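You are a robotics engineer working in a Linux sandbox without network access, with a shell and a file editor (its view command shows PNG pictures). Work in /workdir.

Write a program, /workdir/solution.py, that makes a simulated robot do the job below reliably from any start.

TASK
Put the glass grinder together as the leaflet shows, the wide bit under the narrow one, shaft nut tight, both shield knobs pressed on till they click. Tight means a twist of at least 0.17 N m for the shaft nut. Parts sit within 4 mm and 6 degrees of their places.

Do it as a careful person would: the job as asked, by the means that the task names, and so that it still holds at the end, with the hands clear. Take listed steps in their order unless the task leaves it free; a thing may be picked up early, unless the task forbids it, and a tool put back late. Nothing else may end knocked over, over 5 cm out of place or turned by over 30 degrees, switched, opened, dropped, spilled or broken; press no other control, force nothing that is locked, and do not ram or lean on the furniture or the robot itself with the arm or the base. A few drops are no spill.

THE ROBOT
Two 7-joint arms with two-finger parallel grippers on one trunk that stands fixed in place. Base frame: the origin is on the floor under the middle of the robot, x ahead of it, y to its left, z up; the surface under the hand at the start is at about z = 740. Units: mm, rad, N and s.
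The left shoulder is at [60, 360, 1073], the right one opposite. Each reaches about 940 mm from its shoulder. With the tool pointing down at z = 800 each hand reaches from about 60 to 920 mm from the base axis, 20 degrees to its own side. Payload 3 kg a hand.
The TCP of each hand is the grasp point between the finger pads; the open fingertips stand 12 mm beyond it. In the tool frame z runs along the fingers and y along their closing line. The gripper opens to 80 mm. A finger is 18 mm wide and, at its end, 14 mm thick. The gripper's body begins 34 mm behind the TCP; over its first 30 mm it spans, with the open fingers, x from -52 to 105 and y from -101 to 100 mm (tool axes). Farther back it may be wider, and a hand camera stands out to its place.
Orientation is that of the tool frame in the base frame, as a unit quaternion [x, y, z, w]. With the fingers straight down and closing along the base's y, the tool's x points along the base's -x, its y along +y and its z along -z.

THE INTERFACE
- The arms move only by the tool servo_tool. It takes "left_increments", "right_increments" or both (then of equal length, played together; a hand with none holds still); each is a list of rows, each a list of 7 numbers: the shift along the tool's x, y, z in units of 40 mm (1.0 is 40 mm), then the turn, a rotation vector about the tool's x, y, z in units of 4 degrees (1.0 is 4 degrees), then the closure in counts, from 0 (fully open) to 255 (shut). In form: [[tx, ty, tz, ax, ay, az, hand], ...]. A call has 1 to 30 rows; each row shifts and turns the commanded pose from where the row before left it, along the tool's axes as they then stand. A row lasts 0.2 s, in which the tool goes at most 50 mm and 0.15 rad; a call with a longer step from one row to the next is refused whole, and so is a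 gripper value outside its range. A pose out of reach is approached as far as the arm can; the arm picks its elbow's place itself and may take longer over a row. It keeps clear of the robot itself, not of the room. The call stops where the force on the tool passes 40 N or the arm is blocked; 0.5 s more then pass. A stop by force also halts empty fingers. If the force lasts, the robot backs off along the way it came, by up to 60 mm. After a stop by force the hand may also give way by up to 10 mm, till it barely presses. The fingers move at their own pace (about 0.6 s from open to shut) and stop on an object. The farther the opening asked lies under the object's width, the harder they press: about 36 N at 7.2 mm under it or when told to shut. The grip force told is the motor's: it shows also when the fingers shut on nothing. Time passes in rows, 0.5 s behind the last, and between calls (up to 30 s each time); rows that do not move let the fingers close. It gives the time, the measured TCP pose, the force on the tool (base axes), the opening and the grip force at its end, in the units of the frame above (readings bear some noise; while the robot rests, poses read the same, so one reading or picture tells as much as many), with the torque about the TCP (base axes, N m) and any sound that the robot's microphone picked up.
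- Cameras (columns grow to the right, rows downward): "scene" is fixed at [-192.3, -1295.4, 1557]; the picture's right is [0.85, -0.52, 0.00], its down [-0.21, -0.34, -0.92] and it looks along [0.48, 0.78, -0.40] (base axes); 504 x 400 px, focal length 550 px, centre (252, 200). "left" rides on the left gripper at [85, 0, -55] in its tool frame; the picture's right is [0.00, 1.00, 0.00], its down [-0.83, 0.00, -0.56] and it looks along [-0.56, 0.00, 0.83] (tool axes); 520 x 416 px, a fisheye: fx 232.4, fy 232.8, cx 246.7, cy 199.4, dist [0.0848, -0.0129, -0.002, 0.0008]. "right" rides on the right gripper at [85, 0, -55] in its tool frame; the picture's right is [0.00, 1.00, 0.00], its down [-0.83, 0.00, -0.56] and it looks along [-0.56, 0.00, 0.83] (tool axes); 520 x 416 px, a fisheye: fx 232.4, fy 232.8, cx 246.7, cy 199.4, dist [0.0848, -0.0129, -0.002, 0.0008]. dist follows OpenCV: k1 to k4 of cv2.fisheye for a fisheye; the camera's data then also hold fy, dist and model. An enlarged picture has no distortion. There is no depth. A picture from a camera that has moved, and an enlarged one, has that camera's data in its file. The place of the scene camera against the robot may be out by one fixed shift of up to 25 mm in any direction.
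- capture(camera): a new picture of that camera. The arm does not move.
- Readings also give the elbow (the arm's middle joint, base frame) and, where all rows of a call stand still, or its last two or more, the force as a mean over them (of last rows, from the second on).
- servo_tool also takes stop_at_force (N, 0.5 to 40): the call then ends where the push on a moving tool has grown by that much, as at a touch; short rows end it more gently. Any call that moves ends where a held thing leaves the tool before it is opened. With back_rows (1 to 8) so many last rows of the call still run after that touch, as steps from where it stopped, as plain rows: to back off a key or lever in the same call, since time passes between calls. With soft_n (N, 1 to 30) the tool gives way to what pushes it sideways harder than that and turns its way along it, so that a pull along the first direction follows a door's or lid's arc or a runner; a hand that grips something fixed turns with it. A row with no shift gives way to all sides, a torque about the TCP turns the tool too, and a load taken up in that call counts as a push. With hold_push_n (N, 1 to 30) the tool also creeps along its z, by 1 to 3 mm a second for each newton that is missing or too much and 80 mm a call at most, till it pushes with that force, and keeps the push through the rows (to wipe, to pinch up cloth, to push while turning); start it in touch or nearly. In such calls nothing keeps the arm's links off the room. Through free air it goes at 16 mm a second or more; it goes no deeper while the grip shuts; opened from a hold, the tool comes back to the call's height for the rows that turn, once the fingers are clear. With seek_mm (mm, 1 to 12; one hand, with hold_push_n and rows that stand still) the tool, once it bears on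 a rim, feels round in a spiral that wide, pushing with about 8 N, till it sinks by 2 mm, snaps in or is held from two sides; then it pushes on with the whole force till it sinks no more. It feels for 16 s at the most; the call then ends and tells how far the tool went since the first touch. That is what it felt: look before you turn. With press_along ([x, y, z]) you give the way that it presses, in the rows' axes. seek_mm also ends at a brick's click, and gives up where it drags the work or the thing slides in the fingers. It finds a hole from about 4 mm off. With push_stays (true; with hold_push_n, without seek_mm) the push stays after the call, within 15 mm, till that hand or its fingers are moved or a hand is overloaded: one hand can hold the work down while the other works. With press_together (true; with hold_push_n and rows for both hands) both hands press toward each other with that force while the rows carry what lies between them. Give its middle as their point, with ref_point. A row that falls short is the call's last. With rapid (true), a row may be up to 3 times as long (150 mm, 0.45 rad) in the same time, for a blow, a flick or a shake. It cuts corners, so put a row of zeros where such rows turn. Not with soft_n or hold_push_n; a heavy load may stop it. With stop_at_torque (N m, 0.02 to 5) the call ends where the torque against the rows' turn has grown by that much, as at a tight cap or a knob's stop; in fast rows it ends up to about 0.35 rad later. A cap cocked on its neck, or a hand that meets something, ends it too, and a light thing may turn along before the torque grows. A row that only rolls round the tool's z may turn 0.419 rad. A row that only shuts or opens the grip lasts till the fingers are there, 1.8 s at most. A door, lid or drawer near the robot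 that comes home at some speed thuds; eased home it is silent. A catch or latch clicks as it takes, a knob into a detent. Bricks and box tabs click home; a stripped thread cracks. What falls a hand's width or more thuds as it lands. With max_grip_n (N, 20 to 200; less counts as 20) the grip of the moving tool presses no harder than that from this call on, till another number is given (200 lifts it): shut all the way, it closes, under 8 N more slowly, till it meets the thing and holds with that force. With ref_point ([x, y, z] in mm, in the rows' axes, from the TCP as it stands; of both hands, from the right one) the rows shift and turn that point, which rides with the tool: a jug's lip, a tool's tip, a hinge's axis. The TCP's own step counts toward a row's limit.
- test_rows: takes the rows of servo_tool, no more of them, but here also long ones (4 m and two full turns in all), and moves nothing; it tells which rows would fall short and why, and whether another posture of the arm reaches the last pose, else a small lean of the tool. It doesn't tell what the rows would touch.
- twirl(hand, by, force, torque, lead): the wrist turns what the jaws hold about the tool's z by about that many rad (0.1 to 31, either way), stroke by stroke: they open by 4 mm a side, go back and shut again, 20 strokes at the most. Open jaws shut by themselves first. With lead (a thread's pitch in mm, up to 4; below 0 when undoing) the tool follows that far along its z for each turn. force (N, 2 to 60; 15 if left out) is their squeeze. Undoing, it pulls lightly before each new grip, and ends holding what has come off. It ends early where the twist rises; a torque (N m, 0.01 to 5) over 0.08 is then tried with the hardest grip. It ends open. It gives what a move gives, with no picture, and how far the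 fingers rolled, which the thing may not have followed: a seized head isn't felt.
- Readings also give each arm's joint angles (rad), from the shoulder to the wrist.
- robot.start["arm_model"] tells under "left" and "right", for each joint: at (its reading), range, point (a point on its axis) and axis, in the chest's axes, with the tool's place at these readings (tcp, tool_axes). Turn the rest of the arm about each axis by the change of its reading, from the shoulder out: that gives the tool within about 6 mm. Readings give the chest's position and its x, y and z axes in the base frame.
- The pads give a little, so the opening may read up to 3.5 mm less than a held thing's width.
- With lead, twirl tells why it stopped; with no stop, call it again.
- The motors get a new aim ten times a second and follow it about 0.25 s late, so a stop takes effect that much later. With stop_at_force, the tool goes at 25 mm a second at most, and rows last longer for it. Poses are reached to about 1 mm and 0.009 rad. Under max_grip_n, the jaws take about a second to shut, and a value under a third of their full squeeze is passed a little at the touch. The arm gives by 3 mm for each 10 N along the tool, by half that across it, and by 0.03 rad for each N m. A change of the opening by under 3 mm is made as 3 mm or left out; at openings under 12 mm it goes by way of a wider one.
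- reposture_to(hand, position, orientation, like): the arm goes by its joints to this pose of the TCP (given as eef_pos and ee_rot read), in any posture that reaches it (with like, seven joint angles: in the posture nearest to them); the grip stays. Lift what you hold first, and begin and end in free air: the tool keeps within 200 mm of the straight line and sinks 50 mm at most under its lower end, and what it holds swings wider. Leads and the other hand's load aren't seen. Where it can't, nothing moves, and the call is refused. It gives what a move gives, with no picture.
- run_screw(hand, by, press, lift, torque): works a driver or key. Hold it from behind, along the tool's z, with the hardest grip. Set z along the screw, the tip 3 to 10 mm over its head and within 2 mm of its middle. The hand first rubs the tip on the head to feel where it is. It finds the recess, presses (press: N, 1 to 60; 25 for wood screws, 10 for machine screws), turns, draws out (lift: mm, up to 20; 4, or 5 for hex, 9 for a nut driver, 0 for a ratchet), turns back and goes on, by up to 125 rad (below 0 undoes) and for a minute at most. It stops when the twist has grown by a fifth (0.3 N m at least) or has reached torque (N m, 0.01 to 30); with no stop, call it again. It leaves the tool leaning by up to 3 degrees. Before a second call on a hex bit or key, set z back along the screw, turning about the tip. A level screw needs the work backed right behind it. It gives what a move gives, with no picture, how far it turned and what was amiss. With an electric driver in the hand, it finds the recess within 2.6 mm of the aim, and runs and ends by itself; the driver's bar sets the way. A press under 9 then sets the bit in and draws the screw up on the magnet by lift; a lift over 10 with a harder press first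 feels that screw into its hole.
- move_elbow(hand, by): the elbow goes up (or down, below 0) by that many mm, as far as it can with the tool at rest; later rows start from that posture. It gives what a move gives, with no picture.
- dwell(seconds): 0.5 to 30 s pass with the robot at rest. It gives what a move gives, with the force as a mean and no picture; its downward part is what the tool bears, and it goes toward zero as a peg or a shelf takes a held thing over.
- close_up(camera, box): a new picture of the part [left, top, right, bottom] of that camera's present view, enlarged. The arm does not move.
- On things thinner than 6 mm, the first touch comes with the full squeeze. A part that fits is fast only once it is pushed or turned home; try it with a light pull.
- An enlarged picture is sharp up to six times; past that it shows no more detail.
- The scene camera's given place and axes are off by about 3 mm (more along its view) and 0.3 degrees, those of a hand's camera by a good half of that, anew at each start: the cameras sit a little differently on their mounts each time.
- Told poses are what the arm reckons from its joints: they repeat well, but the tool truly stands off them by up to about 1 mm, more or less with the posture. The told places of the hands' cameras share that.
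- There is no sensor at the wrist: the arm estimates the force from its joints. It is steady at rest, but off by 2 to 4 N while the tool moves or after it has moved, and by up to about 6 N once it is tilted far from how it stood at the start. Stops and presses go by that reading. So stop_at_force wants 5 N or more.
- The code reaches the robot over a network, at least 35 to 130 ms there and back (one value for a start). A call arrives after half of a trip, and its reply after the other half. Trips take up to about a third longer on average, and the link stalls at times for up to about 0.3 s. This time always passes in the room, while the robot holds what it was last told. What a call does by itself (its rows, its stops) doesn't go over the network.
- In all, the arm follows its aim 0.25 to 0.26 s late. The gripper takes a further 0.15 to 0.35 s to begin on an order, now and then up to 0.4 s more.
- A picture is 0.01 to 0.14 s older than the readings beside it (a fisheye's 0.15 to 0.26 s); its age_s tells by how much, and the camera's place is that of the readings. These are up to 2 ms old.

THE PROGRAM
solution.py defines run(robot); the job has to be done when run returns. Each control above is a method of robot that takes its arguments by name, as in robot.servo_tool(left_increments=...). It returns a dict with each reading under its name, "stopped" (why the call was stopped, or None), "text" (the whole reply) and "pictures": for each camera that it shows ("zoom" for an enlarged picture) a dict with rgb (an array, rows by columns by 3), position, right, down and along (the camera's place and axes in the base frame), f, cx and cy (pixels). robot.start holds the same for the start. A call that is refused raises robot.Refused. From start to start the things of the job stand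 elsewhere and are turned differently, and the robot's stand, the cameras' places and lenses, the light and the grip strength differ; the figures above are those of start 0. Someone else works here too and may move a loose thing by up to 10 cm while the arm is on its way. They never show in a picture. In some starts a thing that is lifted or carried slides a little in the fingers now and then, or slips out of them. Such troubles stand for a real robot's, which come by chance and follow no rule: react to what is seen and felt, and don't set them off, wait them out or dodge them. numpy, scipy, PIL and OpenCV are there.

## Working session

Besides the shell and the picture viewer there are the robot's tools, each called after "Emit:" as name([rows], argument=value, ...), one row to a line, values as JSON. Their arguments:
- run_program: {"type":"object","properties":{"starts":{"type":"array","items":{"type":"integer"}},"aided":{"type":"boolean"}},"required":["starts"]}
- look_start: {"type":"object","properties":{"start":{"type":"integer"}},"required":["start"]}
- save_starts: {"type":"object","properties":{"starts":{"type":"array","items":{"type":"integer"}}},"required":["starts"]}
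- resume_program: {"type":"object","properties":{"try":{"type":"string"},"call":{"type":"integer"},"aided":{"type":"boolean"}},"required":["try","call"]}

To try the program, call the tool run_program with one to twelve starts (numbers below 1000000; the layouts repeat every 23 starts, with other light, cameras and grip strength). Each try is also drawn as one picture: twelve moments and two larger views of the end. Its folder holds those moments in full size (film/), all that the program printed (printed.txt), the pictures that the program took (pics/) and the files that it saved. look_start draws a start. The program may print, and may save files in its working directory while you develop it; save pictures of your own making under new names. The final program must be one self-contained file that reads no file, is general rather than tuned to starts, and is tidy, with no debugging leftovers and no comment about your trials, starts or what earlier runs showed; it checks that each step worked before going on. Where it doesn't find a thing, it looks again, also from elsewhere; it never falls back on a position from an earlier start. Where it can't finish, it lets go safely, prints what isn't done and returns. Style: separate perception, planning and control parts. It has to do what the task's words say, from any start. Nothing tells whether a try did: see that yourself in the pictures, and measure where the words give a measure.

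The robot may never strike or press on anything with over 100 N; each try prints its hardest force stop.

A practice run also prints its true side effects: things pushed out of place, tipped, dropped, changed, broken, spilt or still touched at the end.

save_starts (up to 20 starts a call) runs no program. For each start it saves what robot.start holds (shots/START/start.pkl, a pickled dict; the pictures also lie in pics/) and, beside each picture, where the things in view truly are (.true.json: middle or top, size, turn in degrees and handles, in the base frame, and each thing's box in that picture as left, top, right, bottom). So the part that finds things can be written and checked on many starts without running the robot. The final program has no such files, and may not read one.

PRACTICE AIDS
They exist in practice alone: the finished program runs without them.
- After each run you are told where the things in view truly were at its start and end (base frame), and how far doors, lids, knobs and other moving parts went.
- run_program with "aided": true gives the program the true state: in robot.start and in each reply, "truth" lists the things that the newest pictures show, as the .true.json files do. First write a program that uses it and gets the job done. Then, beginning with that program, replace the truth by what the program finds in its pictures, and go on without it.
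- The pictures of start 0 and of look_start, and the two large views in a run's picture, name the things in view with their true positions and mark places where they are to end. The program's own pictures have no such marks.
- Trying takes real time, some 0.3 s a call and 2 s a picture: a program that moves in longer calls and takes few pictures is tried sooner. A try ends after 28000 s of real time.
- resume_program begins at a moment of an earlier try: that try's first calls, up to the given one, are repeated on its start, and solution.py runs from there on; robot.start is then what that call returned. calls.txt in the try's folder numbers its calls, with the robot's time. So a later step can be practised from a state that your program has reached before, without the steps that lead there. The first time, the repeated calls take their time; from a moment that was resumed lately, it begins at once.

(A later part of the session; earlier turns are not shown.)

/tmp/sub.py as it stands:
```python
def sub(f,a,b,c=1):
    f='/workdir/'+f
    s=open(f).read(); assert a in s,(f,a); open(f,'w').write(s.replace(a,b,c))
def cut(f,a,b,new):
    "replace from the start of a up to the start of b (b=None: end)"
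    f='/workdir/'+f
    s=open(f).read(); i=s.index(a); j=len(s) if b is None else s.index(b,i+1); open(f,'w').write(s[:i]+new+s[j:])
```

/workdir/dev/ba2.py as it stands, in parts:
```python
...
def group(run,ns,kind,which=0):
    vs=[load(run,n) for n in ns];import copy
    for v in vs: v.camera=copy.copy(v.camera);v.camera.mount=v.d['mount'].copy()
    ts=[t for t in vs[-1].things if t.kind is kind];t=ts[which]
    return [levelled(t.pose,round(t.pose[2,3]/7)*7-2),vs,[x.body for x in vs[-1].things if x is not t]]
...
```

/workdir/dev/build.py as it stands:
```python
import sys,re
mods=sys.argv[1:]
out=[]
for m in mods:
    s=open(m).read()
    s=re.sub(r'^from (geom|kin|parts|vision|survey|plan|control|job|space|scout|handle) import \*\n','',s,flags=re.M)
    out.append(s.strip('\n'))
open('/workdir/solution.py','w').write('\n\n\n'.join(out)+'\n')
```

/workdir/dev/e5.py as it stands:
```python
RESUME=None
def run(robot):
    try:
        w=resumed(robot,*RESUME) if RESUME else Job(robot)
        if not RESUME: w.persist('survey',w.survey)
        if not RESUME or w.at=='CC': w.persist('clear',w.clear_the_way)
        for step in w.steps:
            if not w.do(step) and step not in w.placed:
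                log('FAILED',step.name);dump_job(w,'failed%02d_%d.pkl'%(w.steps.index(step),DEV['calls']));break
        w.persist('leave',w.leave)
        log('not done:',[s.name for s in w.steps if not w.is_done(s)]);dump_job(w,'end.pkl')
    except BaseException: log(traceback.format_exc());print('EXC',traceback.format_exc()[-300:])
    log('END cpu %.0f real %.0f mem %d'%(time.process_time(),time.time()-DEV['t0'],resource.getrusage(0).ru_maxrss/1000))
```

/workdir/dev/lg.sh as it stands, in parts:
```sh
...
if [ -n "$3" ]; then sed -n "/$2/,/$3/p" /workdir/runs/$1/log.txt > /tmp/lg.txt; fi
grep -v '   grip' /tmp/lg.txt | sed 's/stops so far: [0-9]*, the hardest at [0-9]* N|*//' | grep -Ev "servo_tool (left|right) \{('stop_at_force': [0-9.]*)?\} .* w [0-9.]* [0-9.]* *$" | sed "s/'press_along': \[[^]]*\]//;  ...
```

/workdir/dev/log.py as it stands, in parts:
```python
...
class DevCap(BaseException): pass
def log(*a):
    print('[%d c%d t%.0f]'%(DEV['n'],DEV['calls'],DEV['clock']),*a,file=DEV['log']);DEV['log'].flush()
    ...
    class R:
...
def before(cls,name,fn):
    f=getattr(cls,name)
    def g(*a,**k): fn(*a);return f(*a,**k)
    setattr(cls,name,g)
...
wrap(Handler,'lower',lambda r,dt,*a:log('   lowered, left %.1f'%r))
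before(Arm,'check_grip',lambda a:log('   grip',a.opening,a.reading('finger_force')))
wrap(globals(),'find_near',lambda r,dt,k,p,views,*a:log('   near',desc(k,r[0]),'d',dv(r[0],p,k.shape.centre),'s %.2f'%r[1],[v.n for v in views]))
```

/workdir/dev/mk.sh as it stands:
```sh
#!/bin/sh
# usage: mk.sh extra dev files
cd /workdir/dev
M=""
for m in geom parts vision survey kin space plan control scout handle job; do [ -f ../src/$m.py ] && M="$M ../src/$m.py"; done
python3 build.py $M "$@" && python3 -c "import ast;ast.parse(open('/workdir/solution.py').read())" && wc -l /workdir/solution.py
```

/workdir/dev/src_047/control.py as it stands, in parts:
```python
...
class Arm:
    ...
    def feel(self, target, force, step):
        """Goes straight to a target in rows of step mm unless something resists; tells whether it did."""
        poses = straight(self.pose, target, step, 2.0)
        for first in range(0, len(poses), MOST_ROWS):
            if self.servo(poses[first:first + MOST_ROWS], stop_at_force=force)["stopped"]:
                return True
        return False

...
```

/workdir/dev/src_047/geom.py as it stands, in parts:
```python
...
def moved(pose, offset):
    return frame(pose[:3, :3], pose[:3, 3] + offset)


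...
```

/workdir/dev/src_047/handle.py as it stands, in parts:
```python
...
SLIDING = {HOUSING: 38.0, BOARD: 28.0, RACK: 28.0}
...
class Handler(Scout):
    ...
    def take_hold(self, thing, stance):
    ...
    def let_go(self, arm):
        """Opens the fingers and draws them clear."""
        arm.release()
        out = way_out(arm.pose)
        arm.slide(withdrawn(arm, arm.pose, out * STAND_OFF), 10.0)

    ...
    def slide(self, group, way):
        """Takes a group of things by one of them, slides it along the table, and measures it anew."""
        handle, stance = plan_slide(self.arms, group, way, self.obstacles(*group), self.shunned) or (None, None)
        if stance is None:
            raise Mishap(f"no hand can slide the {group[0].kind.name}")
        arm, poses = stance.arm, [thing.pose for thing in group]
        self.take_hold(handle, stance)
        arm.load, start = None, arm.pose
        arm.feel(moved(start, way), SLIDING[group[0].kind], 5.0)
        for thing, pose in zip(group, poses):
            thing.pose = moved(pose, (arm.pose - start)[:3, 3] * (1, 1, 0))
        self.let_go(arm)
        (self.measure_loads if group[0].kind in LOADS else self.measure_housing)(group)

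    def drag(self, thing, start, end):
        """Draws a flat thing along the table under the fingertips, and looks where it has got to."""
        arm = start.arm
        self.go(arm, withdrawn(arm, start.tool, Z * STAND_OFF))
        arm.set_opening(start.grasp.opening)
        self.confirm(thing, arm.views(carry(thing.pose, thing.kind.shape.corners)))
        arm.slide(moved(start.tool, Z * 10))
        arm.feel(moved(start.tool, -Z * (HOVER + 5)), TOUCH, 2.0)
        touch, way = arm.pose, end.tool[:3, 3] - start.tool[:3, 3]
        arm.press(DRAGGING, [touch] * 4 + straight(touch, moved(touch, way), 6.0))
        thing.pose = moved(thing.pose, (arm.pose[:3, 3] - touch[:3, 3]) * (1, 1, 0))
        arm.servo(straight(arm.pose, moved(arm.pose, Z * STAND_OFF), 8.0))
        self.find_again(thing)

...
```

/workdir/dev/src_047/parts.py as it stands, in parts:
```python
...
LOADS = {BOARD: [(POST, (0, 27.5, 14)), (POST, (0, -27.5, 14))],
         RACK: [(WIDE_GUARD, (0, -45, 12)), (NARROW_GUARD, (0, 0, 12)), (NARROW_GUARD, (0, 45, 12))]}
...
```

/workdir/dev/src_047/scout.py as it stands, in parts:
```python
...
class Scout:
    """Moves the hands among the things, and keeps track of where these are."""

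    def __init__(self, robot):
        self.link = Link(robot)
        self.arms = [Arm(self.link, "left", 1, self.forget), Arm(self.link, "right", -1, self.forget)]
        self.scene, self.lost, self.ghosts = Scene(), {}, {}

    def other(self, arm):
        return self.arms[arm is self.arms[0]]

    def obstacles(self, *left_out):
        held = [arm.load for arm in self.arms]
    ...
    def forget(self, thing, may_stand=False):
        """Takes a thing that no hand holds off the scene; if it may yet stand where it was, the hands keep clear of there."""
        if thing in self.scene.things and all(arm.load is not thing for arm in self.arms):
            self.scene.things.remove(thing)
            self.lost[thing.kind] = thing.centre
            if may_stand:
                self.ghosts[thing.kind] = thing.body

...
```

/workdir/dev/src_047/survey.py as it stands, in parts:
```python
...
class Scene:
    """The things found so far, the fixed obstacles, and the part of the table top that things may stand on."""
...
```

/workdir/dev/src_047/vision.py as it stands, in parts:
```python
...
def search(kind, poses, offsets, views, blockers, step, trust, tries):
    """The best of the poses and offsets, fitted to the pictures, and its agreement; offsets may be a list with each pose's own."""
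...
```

```bash
cd /workdir && cat > /tmp/ed.py <<'EOF'
from sub import *
sub('dev/log.py',"before(Arm,'check_grip',lambda a:","before(Arm,'check_grip',lambda a,*b:")
sub('src/scout.py','self.scene, self.lost, self.ghosts = Scene(), {}, {}','self.scene, self.lost, self.ghosts, self.kept = Scene(), {}, {}, []')
sub('src/scout.py','''    """Moves the hands among the things, and keeps track of where these are."""''','''    """Moves the hands among the things, and keeps track of where these are.

    lost tells where each missing kind was last, ghosts where one may yet stand; the things in kept cannot go missing.
    """''')
sub('src/scout.py','if thing in self.scene.things and all(arm.load is not thing for arm in self.arms):','if thing in self.scene.things and thing not in self.kept + [arm.load for arm in self.arms]:')
cut('src/handle.py','        arm, poses = stance.arm, [thing.pose for thing in group]','    def drag(','''        arm, poses, self.kept = stance.arm, [thing.pose for thing in group], group
        try:
            self.take_hold(handle, stance)
            arm.load, start = None, arm.pose
            arm.feel(moved(start, way), SLIDING[group[0].kind], 5.0)
            poses = [moved(pose, (arm.pose - start)[:3, 3] * (1, 1, 0)) for pose in poses]
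            self.let_go(arm)
        finally:
            arm.load, self.kept = None, []
            for thing, pose in zip(group, poses):
                thing.pose = pose
            (self.measure_loads if group[0].kind in LOADS else self.measure_housing)(group)

''')
EOF
PYTHONPATH=/tmp python3 /tmp/ed.py; cd dev; python3 und.py; sed -n 1,192p ../src/space.py | sed -n '/^def withdrawn/,$p' | head -130
```

```text
unused globals ['_mi', 'rel']
unused methods []
unknown self attrs []
def withdrawn(arm, pose, offset):
    """A pose of the hand shifted, and drawn toward the shoulder where that would take it out of reach."""
    most = max(FULL_STRETCH - 12, arm.kinematics.stretch(pose))
    inward = unit((arm.kinematics.shoulder - pose[:3, 3]) * (1, 1, 0))
    pose = moved(pose, offset)
    return moved(pose, inward * max(0.0, 1.1 * (arm.kinematics.stretch(pose) - most)))


def climb(arm, pose, height):
    """Poses from a given one up to a height."""
    rise = max(height - pose[2, 3], 0.5)
    return [withdrawn(arm, pose, Z * part) for part in np.linspace(0, rise, math.ceil((rise - 1) / 20) + 1)]


def cargo(arm):
    """The shapes of a hand and of its load, each with its pose in the tool's frame."""
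    return [(hand_shape(round(arm.opening)), SAME)] + ([(arm.load.kind.shape, arm.hold)] if arm.load else [])


def find_path(arm, target, space):
    """A way for a hand and its load: the legs of poses up and across, and the one down to the target; or None."""
    start, shapes, ((goal,), _) = arm.pose, cargo(arm), arm.kinematics.solve([target])
    corners = np.vstack([carry(own, shape.corners) for shape, own in shapes])

    def is_free(poses, margin, at_ends=np.inf):
        for pose in poses[len(poses) // 2::-1] + poses[len(poses) // 2 + 1:]:
            least = min(margin, at_ends + min(length((pose - end)[:2, 3]) for end in (start, target)) / 6)
            if any(space.room(shape, pose @ own, least, least) < least for shape, own in shapes):
                return False
        return True

    def is_high(poses):
        return all(carry(pose, corners)[:, 2].min() > TABLE + CRUISING for pose in poses)

    def is_in_reach(poses):
        postures, spare = arm.kinematics.track(arm.joints, poses)
        is_wrist_flipped = abs(postures[-1][6] - goal[6]) > 1.9 and not is_short
        return spare > 0.03 and not is_wrist_flipped and all(space.link_room(arm, joints) > 0 for joints in postures[1::2])

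    is_short = gap(start, target)[0] < 40 and gap(start, target)[1] < 15
    lowest = min(start[2, 3], target[2, 3])
    middle = np.array([520.0, 250.0 * arm.side, 1050.0])
    detours = [[]] + [[tool_pose(middle, yaw * arm.side)] for yaw in (-60, -130, 10)]
    for at_ends, detour, rise in [*itertools.product([22], detours, (0, 25, 55, 90, 130, 180, 240, 310)),
                                  *itertools.product([4], detours, (180, 130, 90, 240, 55, 25, 0))]:
        up, down = climb(arm, start, lowest + rise), climb(arm, target, lowest + rise)[::-1]
        stops, up, down = [up[-1], *detour, down[0]], up[1:], down[1:]
        for long_ways in itertools.product((False, True), repeat=len(stops) - 1):
            across = [sweep(a, b, long_way) for a, b, long_way in zip(stops, stops[1:], long_ways)]
            way = sum(across, [])
            if ((is_free(way, 2) if is_short else is_high(way) and is_free(stops[:1] + way, 22, at_ends))
                    and is_free(up[1:] + down[:-1], 0) and is_in_reach(up[1::2] + way + down[::-2][::-1])):
                return [up, *across], down
    return None


def find_swing(arm, space):
    """Postures through which an arm can go by its joints to its parking pose; none if there is no such way."""
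    kinematics = arm.kinematics
    (goal,), _ = kinematics.solve([parking_pose(arm)])
    least = min(space.room(shape, arm.pose @ own, 30.0) for shape, own in cargo(arm)) - 2

    def is_free(joints, margin):
        (pose,), _, _ = kinematics.forward(joints[None])
        return (pose[0, 3] > 280 and kinematics.spare(joints) > 0 and space.link_room(arm, joints) > 0
                and all(space.lets_pass(shape, [pose @ own], margin) for shape, own in cargo(arm)))

    for spread in np.linspace(0.1, 0.8, 300):
        via = arm.joints + CHANCE.uniform(0.1, 0.6) * (goal - arm.joints) + spread * CHANCE.normal(size=7)
        legs = [np.linspace(a, b, 4 * math.ceil(abs(b - a).max() / 0.3) + 1)[1:] for a, b in ((arm.joints, via), (via, goal))]
        if all(is_free(joints, min(40, least + 4 * k)) for k, joints in enumerate(np.vstack(legs))):
            return list(np.vstack(legs)[3::4])
    return []


def edge_on(pose, centre):
    """Eyes round a point that lie in the plane of a pose's x and z."""
    return list(centre + 200 * ring(8)[:, :2] @ pose[:3, [0, 2]].T)


def find_viewpoint(arms, centre, radius, space, blockers, earlier):
    """An arm and a pose from which its camera sees a ball well, and from another side than the earlier eyes."""
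    probes = centre + np.vstack([ring(6) * radius * 0.5, Z * 0])
    options = []
    for arm in arms:
        for farther, lean, yaw in itertools.product((1.0, 1.4, 2.0), (-22, 0, 18), range(0, 360, 20)):
            tool = tool_pose((0, 0, 0), yaw, lean)
            camera = tool @ arm.camera.mount
            eye = centre - camera[:3, 2] * (165 + 1.1 * radius) * farther
            tool = moved(tool, eye - camera[:3, 3])
            alike = sum(max(0.0, 1 - angle_between(eye - centre, other - centre) / 55) ** 2 for other in earlier)
            distance, angle = gap(arm.pose, tool)
            cost = reach_cost(arm, tool) + 1.5 * (farther - 1) + 8 * alike + distance / 700 + angle / 300
            options.append((float(cost), arm, tool, eye))
    best = (np.inf, None, None)
    for cost, arm, tool, eye in sorted(options, key=lambda option: option[0]):
        if cost >= best[0]:
            break
        hidden = np.zeros(len(probes), bool)
        for shape, pose in blockers:
            hidden |= shape.hides(carry(inverse(pose), probes), carry(inverse(pose), eye))
        cost += 8 * hidden.mean()
        if cost >= best[0] or space.room(hand_shape(round(arm.opening)), tool, 28, 27) < 27:
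            continue
        (joints,), (spare,) = arm.kinematics.solve([tool])
        cost += joint_cost(spare)
        if cost < best[0] and space.link_room(arm, joints) > 15:
            best = (cost, arm, tool)
    return best[1:]
```

```bash
cd /workdir/dev; ./mk.sh log.py e5.py; rm -rf src_047 src_048 ../runs/047_*; cp -r ../src src_048; df -h /workdir | tail -1
```

```text
3362 /workdir/solution.py
/dev/vda        252G   11G   71G  14% /
```

Emit:
run_program(starts=[46,47,48,49,52,53,54,58], aided=true)

```text
start 46: the program ran to its end; ended at 1991 s after 1233 calls; force stops 1, the hardest at 40 N; side effects: none; picture: runs/048_start46/film.png
truly, at the start (base frame, mm): grinder housing middle [665.0, 190.0, 815.0], turned -1.0 degrees; water tray middle [565.0, 450.0, 755.0], turned 41.0 degrees; work grid middle [765.0, 392.0, 748.0], turned 8.0 degrees; work grid middle [780.0, 604.0, 748.0], turned -29.0 degrees; shaft seal middle [400.0, 170.0, 744.0], turned -33.0 degrees; wide grinding bit middle [585.0, -269.0, 752.0], turned 155.0 degrees; narrow grinding bit middle [544.0, -246.0, 750.0], turned 91.0 degrees; wick sponge middle [805.0, -13.0, 761.0], turned -162.0 degrees; filler block middle [744.0, -120.0, 752.0], turned 79.0 degrees; straight fence middle [700.0, 13.0, 759.0], turned -161.0 degrees; wide splash guard middle [855.0, -192.0, 794.0], turned 3.0 degrees; narrow splash guard middle [850.0, -102.0, 794.0], turned 3.0 degrees; shield post middle [673.0, -130.0, 818.0], turned -91.0 degrees; narrow splash guard middle [853.0, -147.0, 794.0], turned 3.0 degrees; shield post middle [672.0, -185.0, 818.0], turned -91.0 degrees; eye shield middle [563.0, 656.0, 750.0], turned -177.0 degrees
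truly, at the end (base frame, mm): grinder housing middle [665.0, 190.0, 815.0], turned -1.0 degrees; water tray middle [665.0, 185.0, 825.0], turned -1.0 degrees; work grid middle [620.0, 185.0, 842.0], turned 179.0 degrees; work grid middle [711.0, 184.0, 842.0], turned -1.0 degrees; shaft seal middle [665.0, 185.0, 830.0], turned -11.0 degrees; wide grinding bit middle [664.0, 185.0, 846.0], turned -87.0 degrees; narrow grinding bit middle [665.0, 185.0, 868.0], turned 82.0 degrees; wick sponge middle [665.0, 208.0, 835.0], turned -1.0 degrees; filler block middle [665.0, 162.0, 826.0], turned -1.0 degrees; straight fence middle [665.0, 133.0, 843.0], turned 180.0 degrees; wide splash guard middle [667.0, 277.0, 852.0], turned -1.0 degrees; narrow splash guard middle [768.0, 234.0, 852.0], turned 89.0 degrees; shield post middle [772.0, 183.0, 874.0], turned -43.0 degrees; narrow splash guard middle [563.0, 237.0, 852.0], turned 89.0 degrees; shield post middle [558.0, 187.0, 874.0], turned -59.0 degrees; eye shield middle [665.0, 185.0, 935.0], turned 179.0 degrees
water tray: the water tray is not in the fingers
shaft nut: the shaft nut is not in the fingers
work grid: the work grid is not in the fingers

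start 47: the program ran to its end; ended at 2119 s after 1272 calls; force stops 0; side effects: none; picture: runs/048_start47/film.png
truly, at the start (base frame, mm): grinder housing middle [740.0, 141.0, 815.0], turned -90.0 degrees; water tray middle [561.0, 412.0, 755.0], turned -3.0 degrees; work grid middle [731.0, 362.0, 748.0], turned 11.0 degrees; work grid middle [896.0, 437.0, 748.0], turned -95.0 degrees; shaft seal middle [619.0, -94.0, 758.0], turned -54.0 degrees; wide grinding bit middle [834.0, -30.0, 752.0], turned 115.0 degrees; narrow grinding bit middle [638.0, -183.0, 764.0], turned 116.0 degrees; wick sponge middle [627.0, -286.0, 761.0], turned -43.0 degrees; filler block middle [558.0, -89.0, 752.0], turned -117.0 degrees; straight fence middle [720.0, -43.0, 768.0], turned 135.0 degrees; wide splash guard middle [887.0, -271.0, 794.0], turned 6.0 degrees; narrow splash guard middle [879.0, -181.0, 794.0], turned 6.0 degrees; shield post middle [729.0, -167.0, 818.0], turned -89.0 degrees; narrow splash guard middle [883.0, -226.0, 794.0], turned 6.0 degrees; shield post middle [730.0, -222.0, 818.0], turned -89.0 degrees; eye shield middle [780.0, 610.0, 750.0], turned -27.0 degrees
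truly, at the end (base frame, mm): grinder housing middle [744.0, 146.0, 815.0], turned -93.0 degrees; water tray middle [739.0, 146.0, 825.0], turned -93.0 degrees; work grid middle [742.0, 191.0, 842.0], turned 87.0 degrees; work grid middle [738.0, 101.0, 842.0], turned -93.0 degrees; shaft seal middle [739.0, 146.0, 830.0], turned -25.0 degrees; wide grinding bit middle [739.0, 146.0, 846.0], turned 65.0 degrees; narrow grinding bit middle [739.0, 146.0, 868.0], turned 140.0 degrees; wick sponge middle [762.0, 146.0, 835.0], turned 87.0 degrees; filler block middle [717.0, 147.0, 826.0], turned -93.0 degrees; straight fence middle [688.0, 150.0, 843.0], turned 87.0 degrees; wide splash guard middle [831.0, 141.0, 852.0], turned 87.0 degrees; narrow splash guard middle [784.0, 36.0, 852.0], turned -3.0 degrees; shield post middle [745.0, 253.0, 874.0], turned -62.0 degrees; narrow splash guard middle [795.0, 250.0, 852.0], turned -3.0 degrees; shield post middle [734.0, 39.0, 874.0], turned -18.0 degrees; eye shield middle [739.0, 147.0, 935.0], turned -93.0 degrees
narrow bit: the narrow bit is not where it was
fence: the fence has slid in the fingers

start 48: the program ran to its end; ended at 2556 s after 1533 calls; force stops 5, the hardest at 41 N; side effects: none; picture: runs/048_start48/film.png
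truly, at the start (base frame, mm): grinder housing middle [649.0, 250.0, 815.0], turned -91.0 degrees; water tray middle [533.0, 495.0, 755.0], turned -26.0 degrees; work grid middle [717.0, 532.0, 748.0], turned 6.0 degrees; work grid middle [897.0, 616.0, 748.0], turned 120.0 degrees; shaft seal middle [800.0, 170.0, 744.0], turned -42.0 degrees; wide grinding bit middle [486.0, 219.0, 752.0], turned 160.0 degrees; narrow grinding bit middle [591.0, 96.0, 748.0], turned 4.0 degrees; wick sponge middle [486.0, -147.0, 761.0], turned 61.0 degrees; filler block middle [729.0, -166.0, 752.0], turned -36.0 degrees; straight fence middle [733.0, -209.0, 752.0], turned 179.0 degrees; wide splash guard middle [897.0, -128.0, 794.0], turned -4.0 degrees; narrow splash guard middle [903.0, -38.0, 794.0], turned -4.0 degrees; shield post middle [675.0, -80.0, 818.0], turned -90.0 degrees; narrow splash guard middle [900.0, -83.0, 794.0], turned -4.0 degrees; shield post middle [675.0, -135.0, 818.0], turned -90.0 degrees; eye shield middle [659.0, 722.0, 750.0], turned -29.0 degrees
truly, at the end (base frame, mm): grinder housing middle [642.0, 250.0, 815.0], turned -89.0 degrees; water tray middle [637.0, 250.0, 825.0], turned 91.0 degrees; work grid middle [637.0, 295.0, 842.0], turned 91.0 degrees; work grid middle [638.0, 205.0, 842.0], turned -89.0 degrees; shaft seal middle [637.0, 250.0, 830.0], turned -137.0 degrees; wide grinding bit middle [637.0, 250.0, 846.0], turned 166.0 degrees; narrow grinding bit middle [637.0, 250.0, 868.0], turned 158.0 degrees; wick sponge middle [660.0, 251.0, 835.0], turned 91.0 degrees; filler block middle [614.0, 250.0, 826.0], turned -89.0 degrees; straight fence middle [586.0, 250.0, 843.0], turned 91.0 degrees; wide splash guard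 middle [727.0, 251.0, 852.0], turned 91.0 degrees; narrow splash guard middle [689.0, 143.0, 852.0], turned 1.0 degrees; shield post middle [636.0, 357.0, 874.0], turned -13.0 degrees; narrow splash guard middle [685.0, 358.0, 852.0], turned 1.0 degrees; shield post middle [639.0, 143.0, 874.0], turned -3.0 degrees; eye shield middle [637.0, 250.0, 935.0], turned -89.0 degrees
clear: the shaft seal is not where it was
clear: no hand can move the shaft seal
clear: no hand can move the shaft seal
clear: the shaft seal is not in the fingers
fence: the fence has slid in the fingers
narrow guard: the narrow guard is not in the fingers
narrow guard: the narrow guard has slid in the fingers

start 49: the program ran to its end; ended at 1798 s after 1132 calls; force stops 0; side effects: none; picture: runs/048_start49/film.png
truly, at the start (base frame, mm): grinder housing middle [650.0, 254.0, 815.0], turned 15.0 degrees; water tray middle [605.0, 491.0, 755.0], turned -94.0 degrees; work grid middle [760.0, 515.0, 748.0], turned 0.0 degrees; work grid middle [906.0, 527.0, 748.0], turned -99.0 degrees; shaft seal middle [461.0, 314.0, 744.0], turned -72.0 degrees; wide grinding bit middle [540.0, 16.0, 766.0], turned -156.0 degrees; narrow grinding bit middle [724.0, 84.0, 748.0], turned 120.0 degrees; wick sponge middle [774.0, 43.0, 761.0], turned -129.0 degrees; filler block middle [587.0, 91.0, 748.0], turned -17.0 degrees; straight fence middle [552.0, -113.0, 766.0], turned -87.0 degrees; wide splash guard middle [921.0, -127.0, 794.0], turned 26.0 degrees; narrow splash guard middle [882.0, -46.0, 794.0], turned 26.0 degrees; shield post middle [675.0, -80.0, 818.0], turned -90.0 degrees; narrow splash guard middle [902.0, -87.0, 794.0], turned 26.0 degrees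; shield post middle [675.0, -135.0, 818.0], turned -90.0 degrees; eye shield middle [572.0, 700.0, 750.0], turned 6.0 degrees
truly, at the end (base frame, mm): grinder housing middle [650.0, 254.0, 815.0], turned 15.0 degrees; water tray middle [652.0, 248.0, 825.0], turned -165.0 degrees; work grid middle [608.0, 236.0, 842.0], turned -165.0 degrees; work grid middle [696.0, 260.0, 842.0], turned 15.0 degrees; shaft seal middle [652.0, 249.0, 830.0], turned -82.0 degrees; wide grinding bit middle [652.0, 248.0, 846.0], turned -54.0 degrees; narrow grinding bit middle [652.0, 249.0, 868.0], turned 171.0 degrees; wick sponge middle [646.0, 270.0, 835.0], turned -165.0 degrees; filler block middle [657.0, 226.0, 826.0], turned 15.0 degrees; straight fence middle [666.0, 198.0, 843.0], turned 15.0 degrees; wide splash guard middle [630.0, 334.0, 852.0], turned 15.0 degrees; narrow splash guard middle [535.0, 269.0, 852.0], turned 105.0 degrees; shield post middle [755.0, 276.0, 874.0], turned -104.0 degrees; narrow splash guard middle [741.0, 325.0, 853.0], turned 105.0 degrees; shield post middle [548.0, 221.0, 874.0], turned -60.0 degrees; eye shield middle [651.0, 248.0, 935.0], turned 15.0 degrees
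water tray: the water tray is not where it was
narrow guard: the narrow guard has slid in the fingers

start 52: the program ran to its end; ended at 2246 s after 1304 calls; force stops 0; side effects: none; picture: runs/048_start52/film.png
truly, at the start (base frame, mm): grinder housing middle [538.0, 176.0, 815.0], turned -172.0 degrees; water tray middle [538.0, 458.0, 755.0], turned -73.0 degrees; work grid middle [720.0, 506.0, 748.0], turned -16.0 degrees; work grid middle [920.0, 519.0, 748.0], turned -67.0 degrees; shaft seal middle [638.0, -16.0, 758.0], turned -125.0 degrees; wide grinding bit middle [480.0, 14.0, 752.0], turned -123.0 degrees; narrow grinding bit middle [692.0, -88.0, 764.0], turned -85.0 degrees; wick sponge middle [503.0, -43.0, 761.0], turned -24.0 degrees; filler block middle [867.0, -238.0, 752.0], turned 9.0 degrees; straight fence middle [539.0, -228.0, 746.0], turned 116.0 degrees; wide splash guard middle [842.0, -184.0, 794.0], turned 0.0 degrees; narrow splash guard middle [843.0, -94.0, 794.0], turned 0.0 degrees; shield post middle [682.0, -122.0, 818.0], turned -89.0 degrees; narrow splash guard middle [843.0, -139.0, 794.0], turned 0.0 degrees; shield post middle [683.0, -177.0, 818.0], turned -89.0 degrees; eye shield middle [621.0, 683.0, 750.0], turned 169.0 degrees
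truly, at the end (base frame, mm): grinder housing middle [537.0, 176.0, 815.0], turned -172.0 degrees; water tray middle [537.0, 181.0, 825.0], turned 9.0 degrees; work grid middle [582.0, 188.0, 842.0], turned 9.0 degrees; work grid middle [493.0, 174.0, 842.0], turned -172.0 degrees; shaft seal middle [537.0, 181.0, 830.0], turned -126.0 degrees; wide grinding bit middle [537.0, 181.0, 846.0], turned -150.0 degrees; narrow grinding bit middle [537.0, 182.0, 868.0], turned -62.0 degrees; wick sponge middle [541.0, 159.0, 835.0], turned 9.0 degrees; filler block middle [533.0, 203.0, 826.0], turned -171.0 degrees; straight fence middle [530.0, 233.0, 843.0], turned -171.0 degrees; wide splash guard middle [550.0, 90.0, 852.0], turned 8.0 degrees; narrow splash guard middle [438.0, 116.0, 852.0], turned -82.0 degrees; shield post middle [431.0, 166.0, 874.0], turned -48.0 degrees; narrow splash guard middle [645.0, 147.0, 852.0], turned 98.0 degrees; shield post middle [642.0, 197.0, 874.0], turned 53.0 degrees; eye shield middle [536.0, 181.0, 935.0], turned -172.0 degrees
water tray: the water tray has slid in the fingers
shaft seal: the shaft seal is not where it was
wick sponge: the wick sponge is not in the fingers
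work grid: the work grid has slid in the fingers
eye shield: the eye shield is not in the fingers
eye shield: the housing is not where it was

start 53: the program ran to its end; ended at 2033 s after 1197 calls; force stops 0; side effects: none; picture: runs/048_start53/film.png
truly, at the start (base frame, mm): grinder housing middle [697.0, 212.0, 815.0], turned -179.0 degrees; water tray middle [591.0, 430.0, 755.0], turned -98.0 degrees; work grid middle [769.0, 409.0, 748.0], turned -8.0 degrees; work grid middle [929.0, 467.0, 748.0], turned 96.0 degrees; shaft seal middle [507.0, -109.0, 758.0], turned 1.0 degrees; wide grinding bit middle [477.0, -180.0, 752.0], turned 90.0 degrees; narrow grinding bit middle [811.0, -25.0, 750.0], turned 150.0 degrees; wick sponge middle [476.0, -54.0, 748.0], turned 91.0 degrees; filler block middle [532.0, 207.0, 752.0], turned 167.0 degrees; straight fence middle [519.0, 63.0, 752.0], turned -164.0 degrees; wide splash guard middle [792.0, -207.0, 794.0], turned 4.0 degrees; narrow splash guard middle [785.0, -117.0, 794.0], turned 4.0 degrees; shield post middle [653.0, -130.0, 818.0], turned -89.0 degrees; narrow splash guard middle [788.0, -162.0, 794.0], turned 4.0 degrees; shield post middle [654.0, -185.0, 818.0], turned -89.0 degrees; eye shield middle [703.0, 665.0, 750.0], turned -136.0 degrees
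truly, at the end (base frame, mm): grinder housing middle [697.0, 212.0, 815.0], turned -178.0 degrees; water tray middle [697.0, 217.0, 825.0], turned 2.0 degrees; work grid middle [743.0, 219.0, 842.0], turned 1.0 degrees; work grid middle [653.0, 216.0, 842.0], turned -178.0 degrees; shaft seal middle [697.0, 217.0, 830.0], turned -18.0 degrees; wide grinding bit middle [696.0, 217.0, 846.0], turned -111.0 degrees; narrow grinding bit middle [696.0, 217.0, 868.0], turned -145.0 degrees; wick sponge middle [698.0, 195.0, 835.0], turned 1.0 degrees; filler block middle [697.0, 240.0, 826.0], turned 2.0 degrees; straight fence middle [697.0, 269.0, 843.0], turned -177.0 degrees; wide splash guard middle [699.0, 125.0, 852.0], turned 2.0 degrees; narrow splash guard middle [805.0, 170.0, 852.0], turned -88.0 degrees; shield post middle [804.0, 220.0, 874.0], turned -100.0 degrees; narrow splash guard middle [590.0, 165.0, 852.0], turned 92.0 degrees; shield post middle [589.0, 215.0, 874.0], turned -25.0 degrees; eye shield middle [697.0, 218.0, 935.0], turned -179.0 degrees
shaft seal: the shaft seal does not go into its seat
shaft seal: the shaft seal has slid in the fingers

start 54: the program ran to its end; ended at 2331 s after 1422 calls; force stops 0; side effects: none; picture: runs/048_start54/film.png
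truly, at the start (base frame, mm): grinder housing middle [655.0, 130.0, 815.0], turned -90.0 degrees; water tray middle [577.0, 372.0, 755.0], turned -164.0 degrees; work grid middle [770.0, 437.0, 748.0], turned 7.0 degrees; work grid middle [927.0, 453.0, 748.0], turned -63.0 degrees; shaft seal middle [715.0, -7.0, 744.0], turned -55.0 degrees; wide grinding bit middle [785.0, 40.0, 752.0], turned 15.0 degrees; narrow grinding bit middle [489.0, -270.0, 750.0], turned 151.0 degrees; wick sponge middle [553.0, -5.0, 752.0], turned -175.0 degrees; filler block middle [549.0, -288.0, 748.0], turned 31.0 degrees; straight fence middle [614.0, -321.0, 752.0], turned 155.0 degrees; wide splash guard middle [824.0, -266.0, 794.0], turned -12.0 degrees; narrow splash guard middle [843.0, -178.0, 794.0], turned -12.0 degrees; shield post middle [675.0, -180.0, 818.0], turned -90.0 degrees; narrow splash guard middle [834.0, -222.0, 794.0], turned -12.0 degrees; shield post middle [675.0, -235.0, 818.0], turned -90.0 degrees; eye shield middle [639.0, 602.0, 750.0], turned -1.0 degrees
truly, at the end (base frame, mm): grinder housing middle [652.0, 144.0, 815.0], turned -91.0 degrees; water tray middle [647.0, 145.0, 825.0], turned -92.0 degrees; work grid middle [649.0, 190.0, 842.0], turned 88.0 degrees; work grid middle [646.0, 100.0, 842.0], turned -92.0 degrees; wide grinding bit middle [646.0, 144.0, 846.0], turned 66.0 degrees; narrow grinding bit middle [647.0, 144.0, 868.0], turned -167.0 degrees; wick sponge middle [669.0, 144.0, 835.0], turned -92.0 degrees; filler block middle [624.0, 146.0, 826.0], turned -92.0 degrees; straight fence middle [596.0, 146.0, 843.0], turned -92.0 degrees; wide splash guard middle [734.0, 142.0, 852.0], turned 89.0 degrees; narrow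 splash guard middle [700.0, 247.0, 852.0], turned -1.0 degrees; shield post middle [649.0, 251.0, 874.0], turned 58.0 degrees; narrow splash guard middle [695.0, 36.0, 852.0], turned -1.0 degrees; shield post middle [644.0, 38.0, 874.0], turned -125.0 degrees; eye shield middle [646.0, 145.0, 935.0], turned -91.0 degrees; shaft nut middle [647.0, 145.0, 884.0], turned 92.0 degrees
shaft nut: the shaft nut is not where it was

start 58: the program ran to its end; ended at 1838 s after 1100 calls; force stops 1, the hardest at 40 N; side effects: none; picture: runs/048_start58/film.png
truly, at the start (base frame, mm): grinder housing middle [680.0, 298.0, 815.0], turned -3.0 degrees; water tray middle [520.0, 545.0, 755.0], turned 14.0 degrees; work grid middle [708.0, 499.0, 748.0], turned -13.0 degrees; work grid middle [901.0, 580.0, 748.0], turned -153.0 degrees; shaft seal middle [604.0, -12.0, 758.0], turned 84.0 degrees; wide grinding bit middle [728.0, 87.0, 752.0], turned -19.0 degrees; narrow grinding bit middle [522.0, 263.0, 750.0], turned -8.0 degrees; wick sponge middle [508.0, -92.0, 761.0], turned -127.0 degrees; filler block middle [653.0, -156.0, 752.0], turned 170.0 degrees; straight fence middle [878.0, -154.0, 752.0], turned 18.0 degrees; wide splash guard middle [822.0, -85.0, 794.0], turned 6.0 degrees; narrow splash guard middle [812.0, 5.0, 794.0], turned 6.0 degrees; shield post middle [675.0, -30.0, 818.0], turned -90.0 degrees; narrow splash guard middle [817.0, -40.0, 794.0], turned 6.0 degrees; shield post middle [675.0, -85.0, 818.0], turned -90.0 degrees; eye shield middle [597.0, 755.0, 750.0], turned 164.0 degrees
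truly, at the end (base frame, mm): grinder housing middle [680.0, 298.0, 815.0], turned -3.0 degrees; water tray middle [680.0, 293.0, 825.0], turned -3.0 degrees; work grid middle [634.0, 296.0, 842.0], turned 176.0 degrees; work grid middle [724.0, 290.0, 842.0], turned -3.0 degrees; shaft seal middle [680.0, 293.0, 830.0], turned 64.0 degrees; wide grinding bit middle [680.0, 293.0, 846.0], turned 64.0 degrees; narrow grinding bit middle [680.0, 293.0, 868.0], turned -7.0 degrees; wick sponge middle [681.0, 316.0, 835.0], turned -3.0 degrees; filler block middle [678.0, 271.0, 826.0], turned 177.0 degrees; straight fence middle [675.0, 241.0, 843.0], turned -5.0 degrees; wide splash guard middle [685.0, 385.0, 852.0], turned 177.0 degrees; narrow splash guard middle [576.0, 349.0, 853.0], turned 87.0 degrees; shield post middle [573.0, 299.0, 874.0], turned -17.0 degrees; narrow splash guard middle [789.0, 337.0, 852.0], turned 87.0 degrees; shield post middle [787.0, 288.0, 874.0], turned -61.0 degrees; eye shield middle [680.0, 294.0, 935.0], turned 177.0 degrees
filler block: the filler block is not where it was
filler block: the filler block has slid in the fingers
wick sponge: the wick sponge has slipped
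work grid: the work grid is not in the fingers
```

```bash
cd /workdir/dev; for r in 46 48 58; do echo "== $r"; grep -n "force stop\|passed\|40 N\|overload" ../runs/048_start$r/log.txt | sed 's/stops so far: [0-9]*, the hardest at [0-9]* N//' | cut -c1-260 | head -8; done; python3 - <<'EOF'
import re,glob
import numpy as np
out=[]
for f in sorted(glob.glob('/workdir/runs/04[2468]_*/log.txt')):
    step=None;yaw=None
    for l in open(f):
        m=re.search('===== (.*) state(\d+)',l)
        if m: step=int(m[2])
        m=re.search(r'housing housing \[.*?\] yaw ([-\d.]+)',l)
        if m: yaw=np.radians(float(m[1]))
        m=re.search(r'SEATED \[(.*?)\] s ([\d.]+) TRUE off \[(.*?)\] tilt (\d+)',l)
        if m and step in (10,11,12):
            o=np.array(m[3].split(),float);R=np.array([[np.cos(yaw),np.sin(yaw)],[-np.sin(yaw),np.cos(yaw)]]);v=R@o[:2]
            if step>10: v=v[::-1]
            if abs(o[2])<3: out.append((abs(v[0]),abs(v[1]),float(m[1].split()[0]),int(m[4])))
out=np.array(out);print(len(out));print('along',np.sort(out[:,0]).round(1)[-12:]);print('across',np.sort(out[:,1]).round(1)[-12:]);print('both',np.sort(np.hypot(out[:,0],out[:,1])).round(1)[-12:]);print('est',np.sort(out[:,2])[-12:]);print('tilt',np.unique(out[:,3],return_counts=True))
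EOF
```

```text
== 46
77:[76 c320 t502]    servo_tool left {'hold_push_n': 28, 'press_along': [-0.004689256720801174, 0.00424513769690277, 0.999979994638563], 'seek_mm': 3} [665.0, 184.8, 856.0] F [-1.4, -0.7, 2.1] w 21.3 32.7 the left tool went since the first touch: [0.2, 0.9, -4
== 48
54:[71 c274 t477]    servo_tool left {'stop_at_force': 38.0} [622.6, 256.7, 860.5] F [-2.0, 2.0, -0.3] w 7.9 41.7 stopped in row 4 (left hand): the force on the tool passed its limit at 40 N (the readings are from after the stop); the commanded pose is now the
65:[75 c301 t537]    servo_tool left {'stop_at_force': 38.0} [628.2, 254.8, 859.4] F [0.3, 0.1, 1.1] w 7.9 40.6 stopped in row 5 (left hand): the force on the tool passed its limit at 40 N (the readings are from after the stop); the commanded pose is now the m
76:[80 c324 t595]    servo_tool left {'stop_at_force': 38.0} [641.0, 247.5, 858.4] F [-1.1, 0.1, 0.9] w 8.0 40.9 stopped in row 7 (left hand): the force on the tool passed its limit at 40 N (the readings are from after the stop); the commanded pose is now the 
110:[101 c456 t824]    servo_tool left {'stop_at_force': 38.0} [625.4, 241.1, 859.9] F [-0.1, 0.5, -1.0] w 7.9 41.0 stopped in row 6 (left hand): the force on the tool passed its limit at 40 N (the readings are from after the stop); the commanded pose is now t
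165:[141 c681 t1137]    servo_tool left {'hold_push_n': 28, 'press_along': [-0.021530160716552532, -0.0004318026661815537, 0.9997681059755692], 'seek_mm': 3} [637.6, 249.9, 856.0] F [-1.8, -0.5, 0.9] w 22.7 41.0 the left tool went since the first touch: [-0.2,
== 58
66:[71 c288 t471]    servo_tool left {'hold_push_n': 28, 'press_along': [-0.005923672677059776, 0.0022213772538974158, 0.9999799875923071], 'seek_mm': 3} [680.0, 294.9, 856.0] F [1.8, -0.9, 1.6] w 22.8 34.0 the left tool went since the first touch: [-0.4, 1.2,
83
along [1.1 1.1 1.1 1.1 1.1 1.1 1.2 1.2 1.2 1.2 1.4 1.4]
across [2.8 2.9 2.9 3.  3.  3.  3.  3.  3.  3.  3.  3. ]
both [3.  3.  3.  3.  3.2 3.2 3.2 3.2 3.2 3.2 3.2 3.2]
est [2.6 2.6 2.6 2.7 2.7 2.7 2.7 2.7 2.7 2.7 2.8 2.9]
tilt (array([  0.,   1.,   2.,   3.,   4., 176., 177., 178., 179., 180.]), array([ 9, 14,  7,  8, 34,  4,  1,  2,  2,  2]))<stdin>:7: SyntaxWarning: invalid escape sequence '\d'
```

```bash
cd /workdir; ls; cat dev/mk.sh; wc -l src/*.py; diff -r src dev/src_048 && echo same
```

```text
dev
lay.py
lay2.py
pics
runs
shots
solution.py
src
start0
#!/bin/sh
# usage: mk.sh extra dev files
cd /workdir/dev
M=""
for m in geom parts vision survey kin space plan control scout handle job; do [ -f ../src/$m.py ] && M="$M ../src/$m.py"; done
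python3 build.py $M "$@" && python3 -c "import ast;ast.parse(open('/workdir/solution.py').read())" && wc -l /workdir/solution.py
   200 src/control.py
   318 src/geom.py
   167 src/handle.py
   400 src/job.py
   139 src/kin.py
   339 src/parts.py
   498 src/plan.py
   210 src/scout.py
   192 src/space.py
   389 src/survey.py
   363 src/vision.py
  3215 total
same
```

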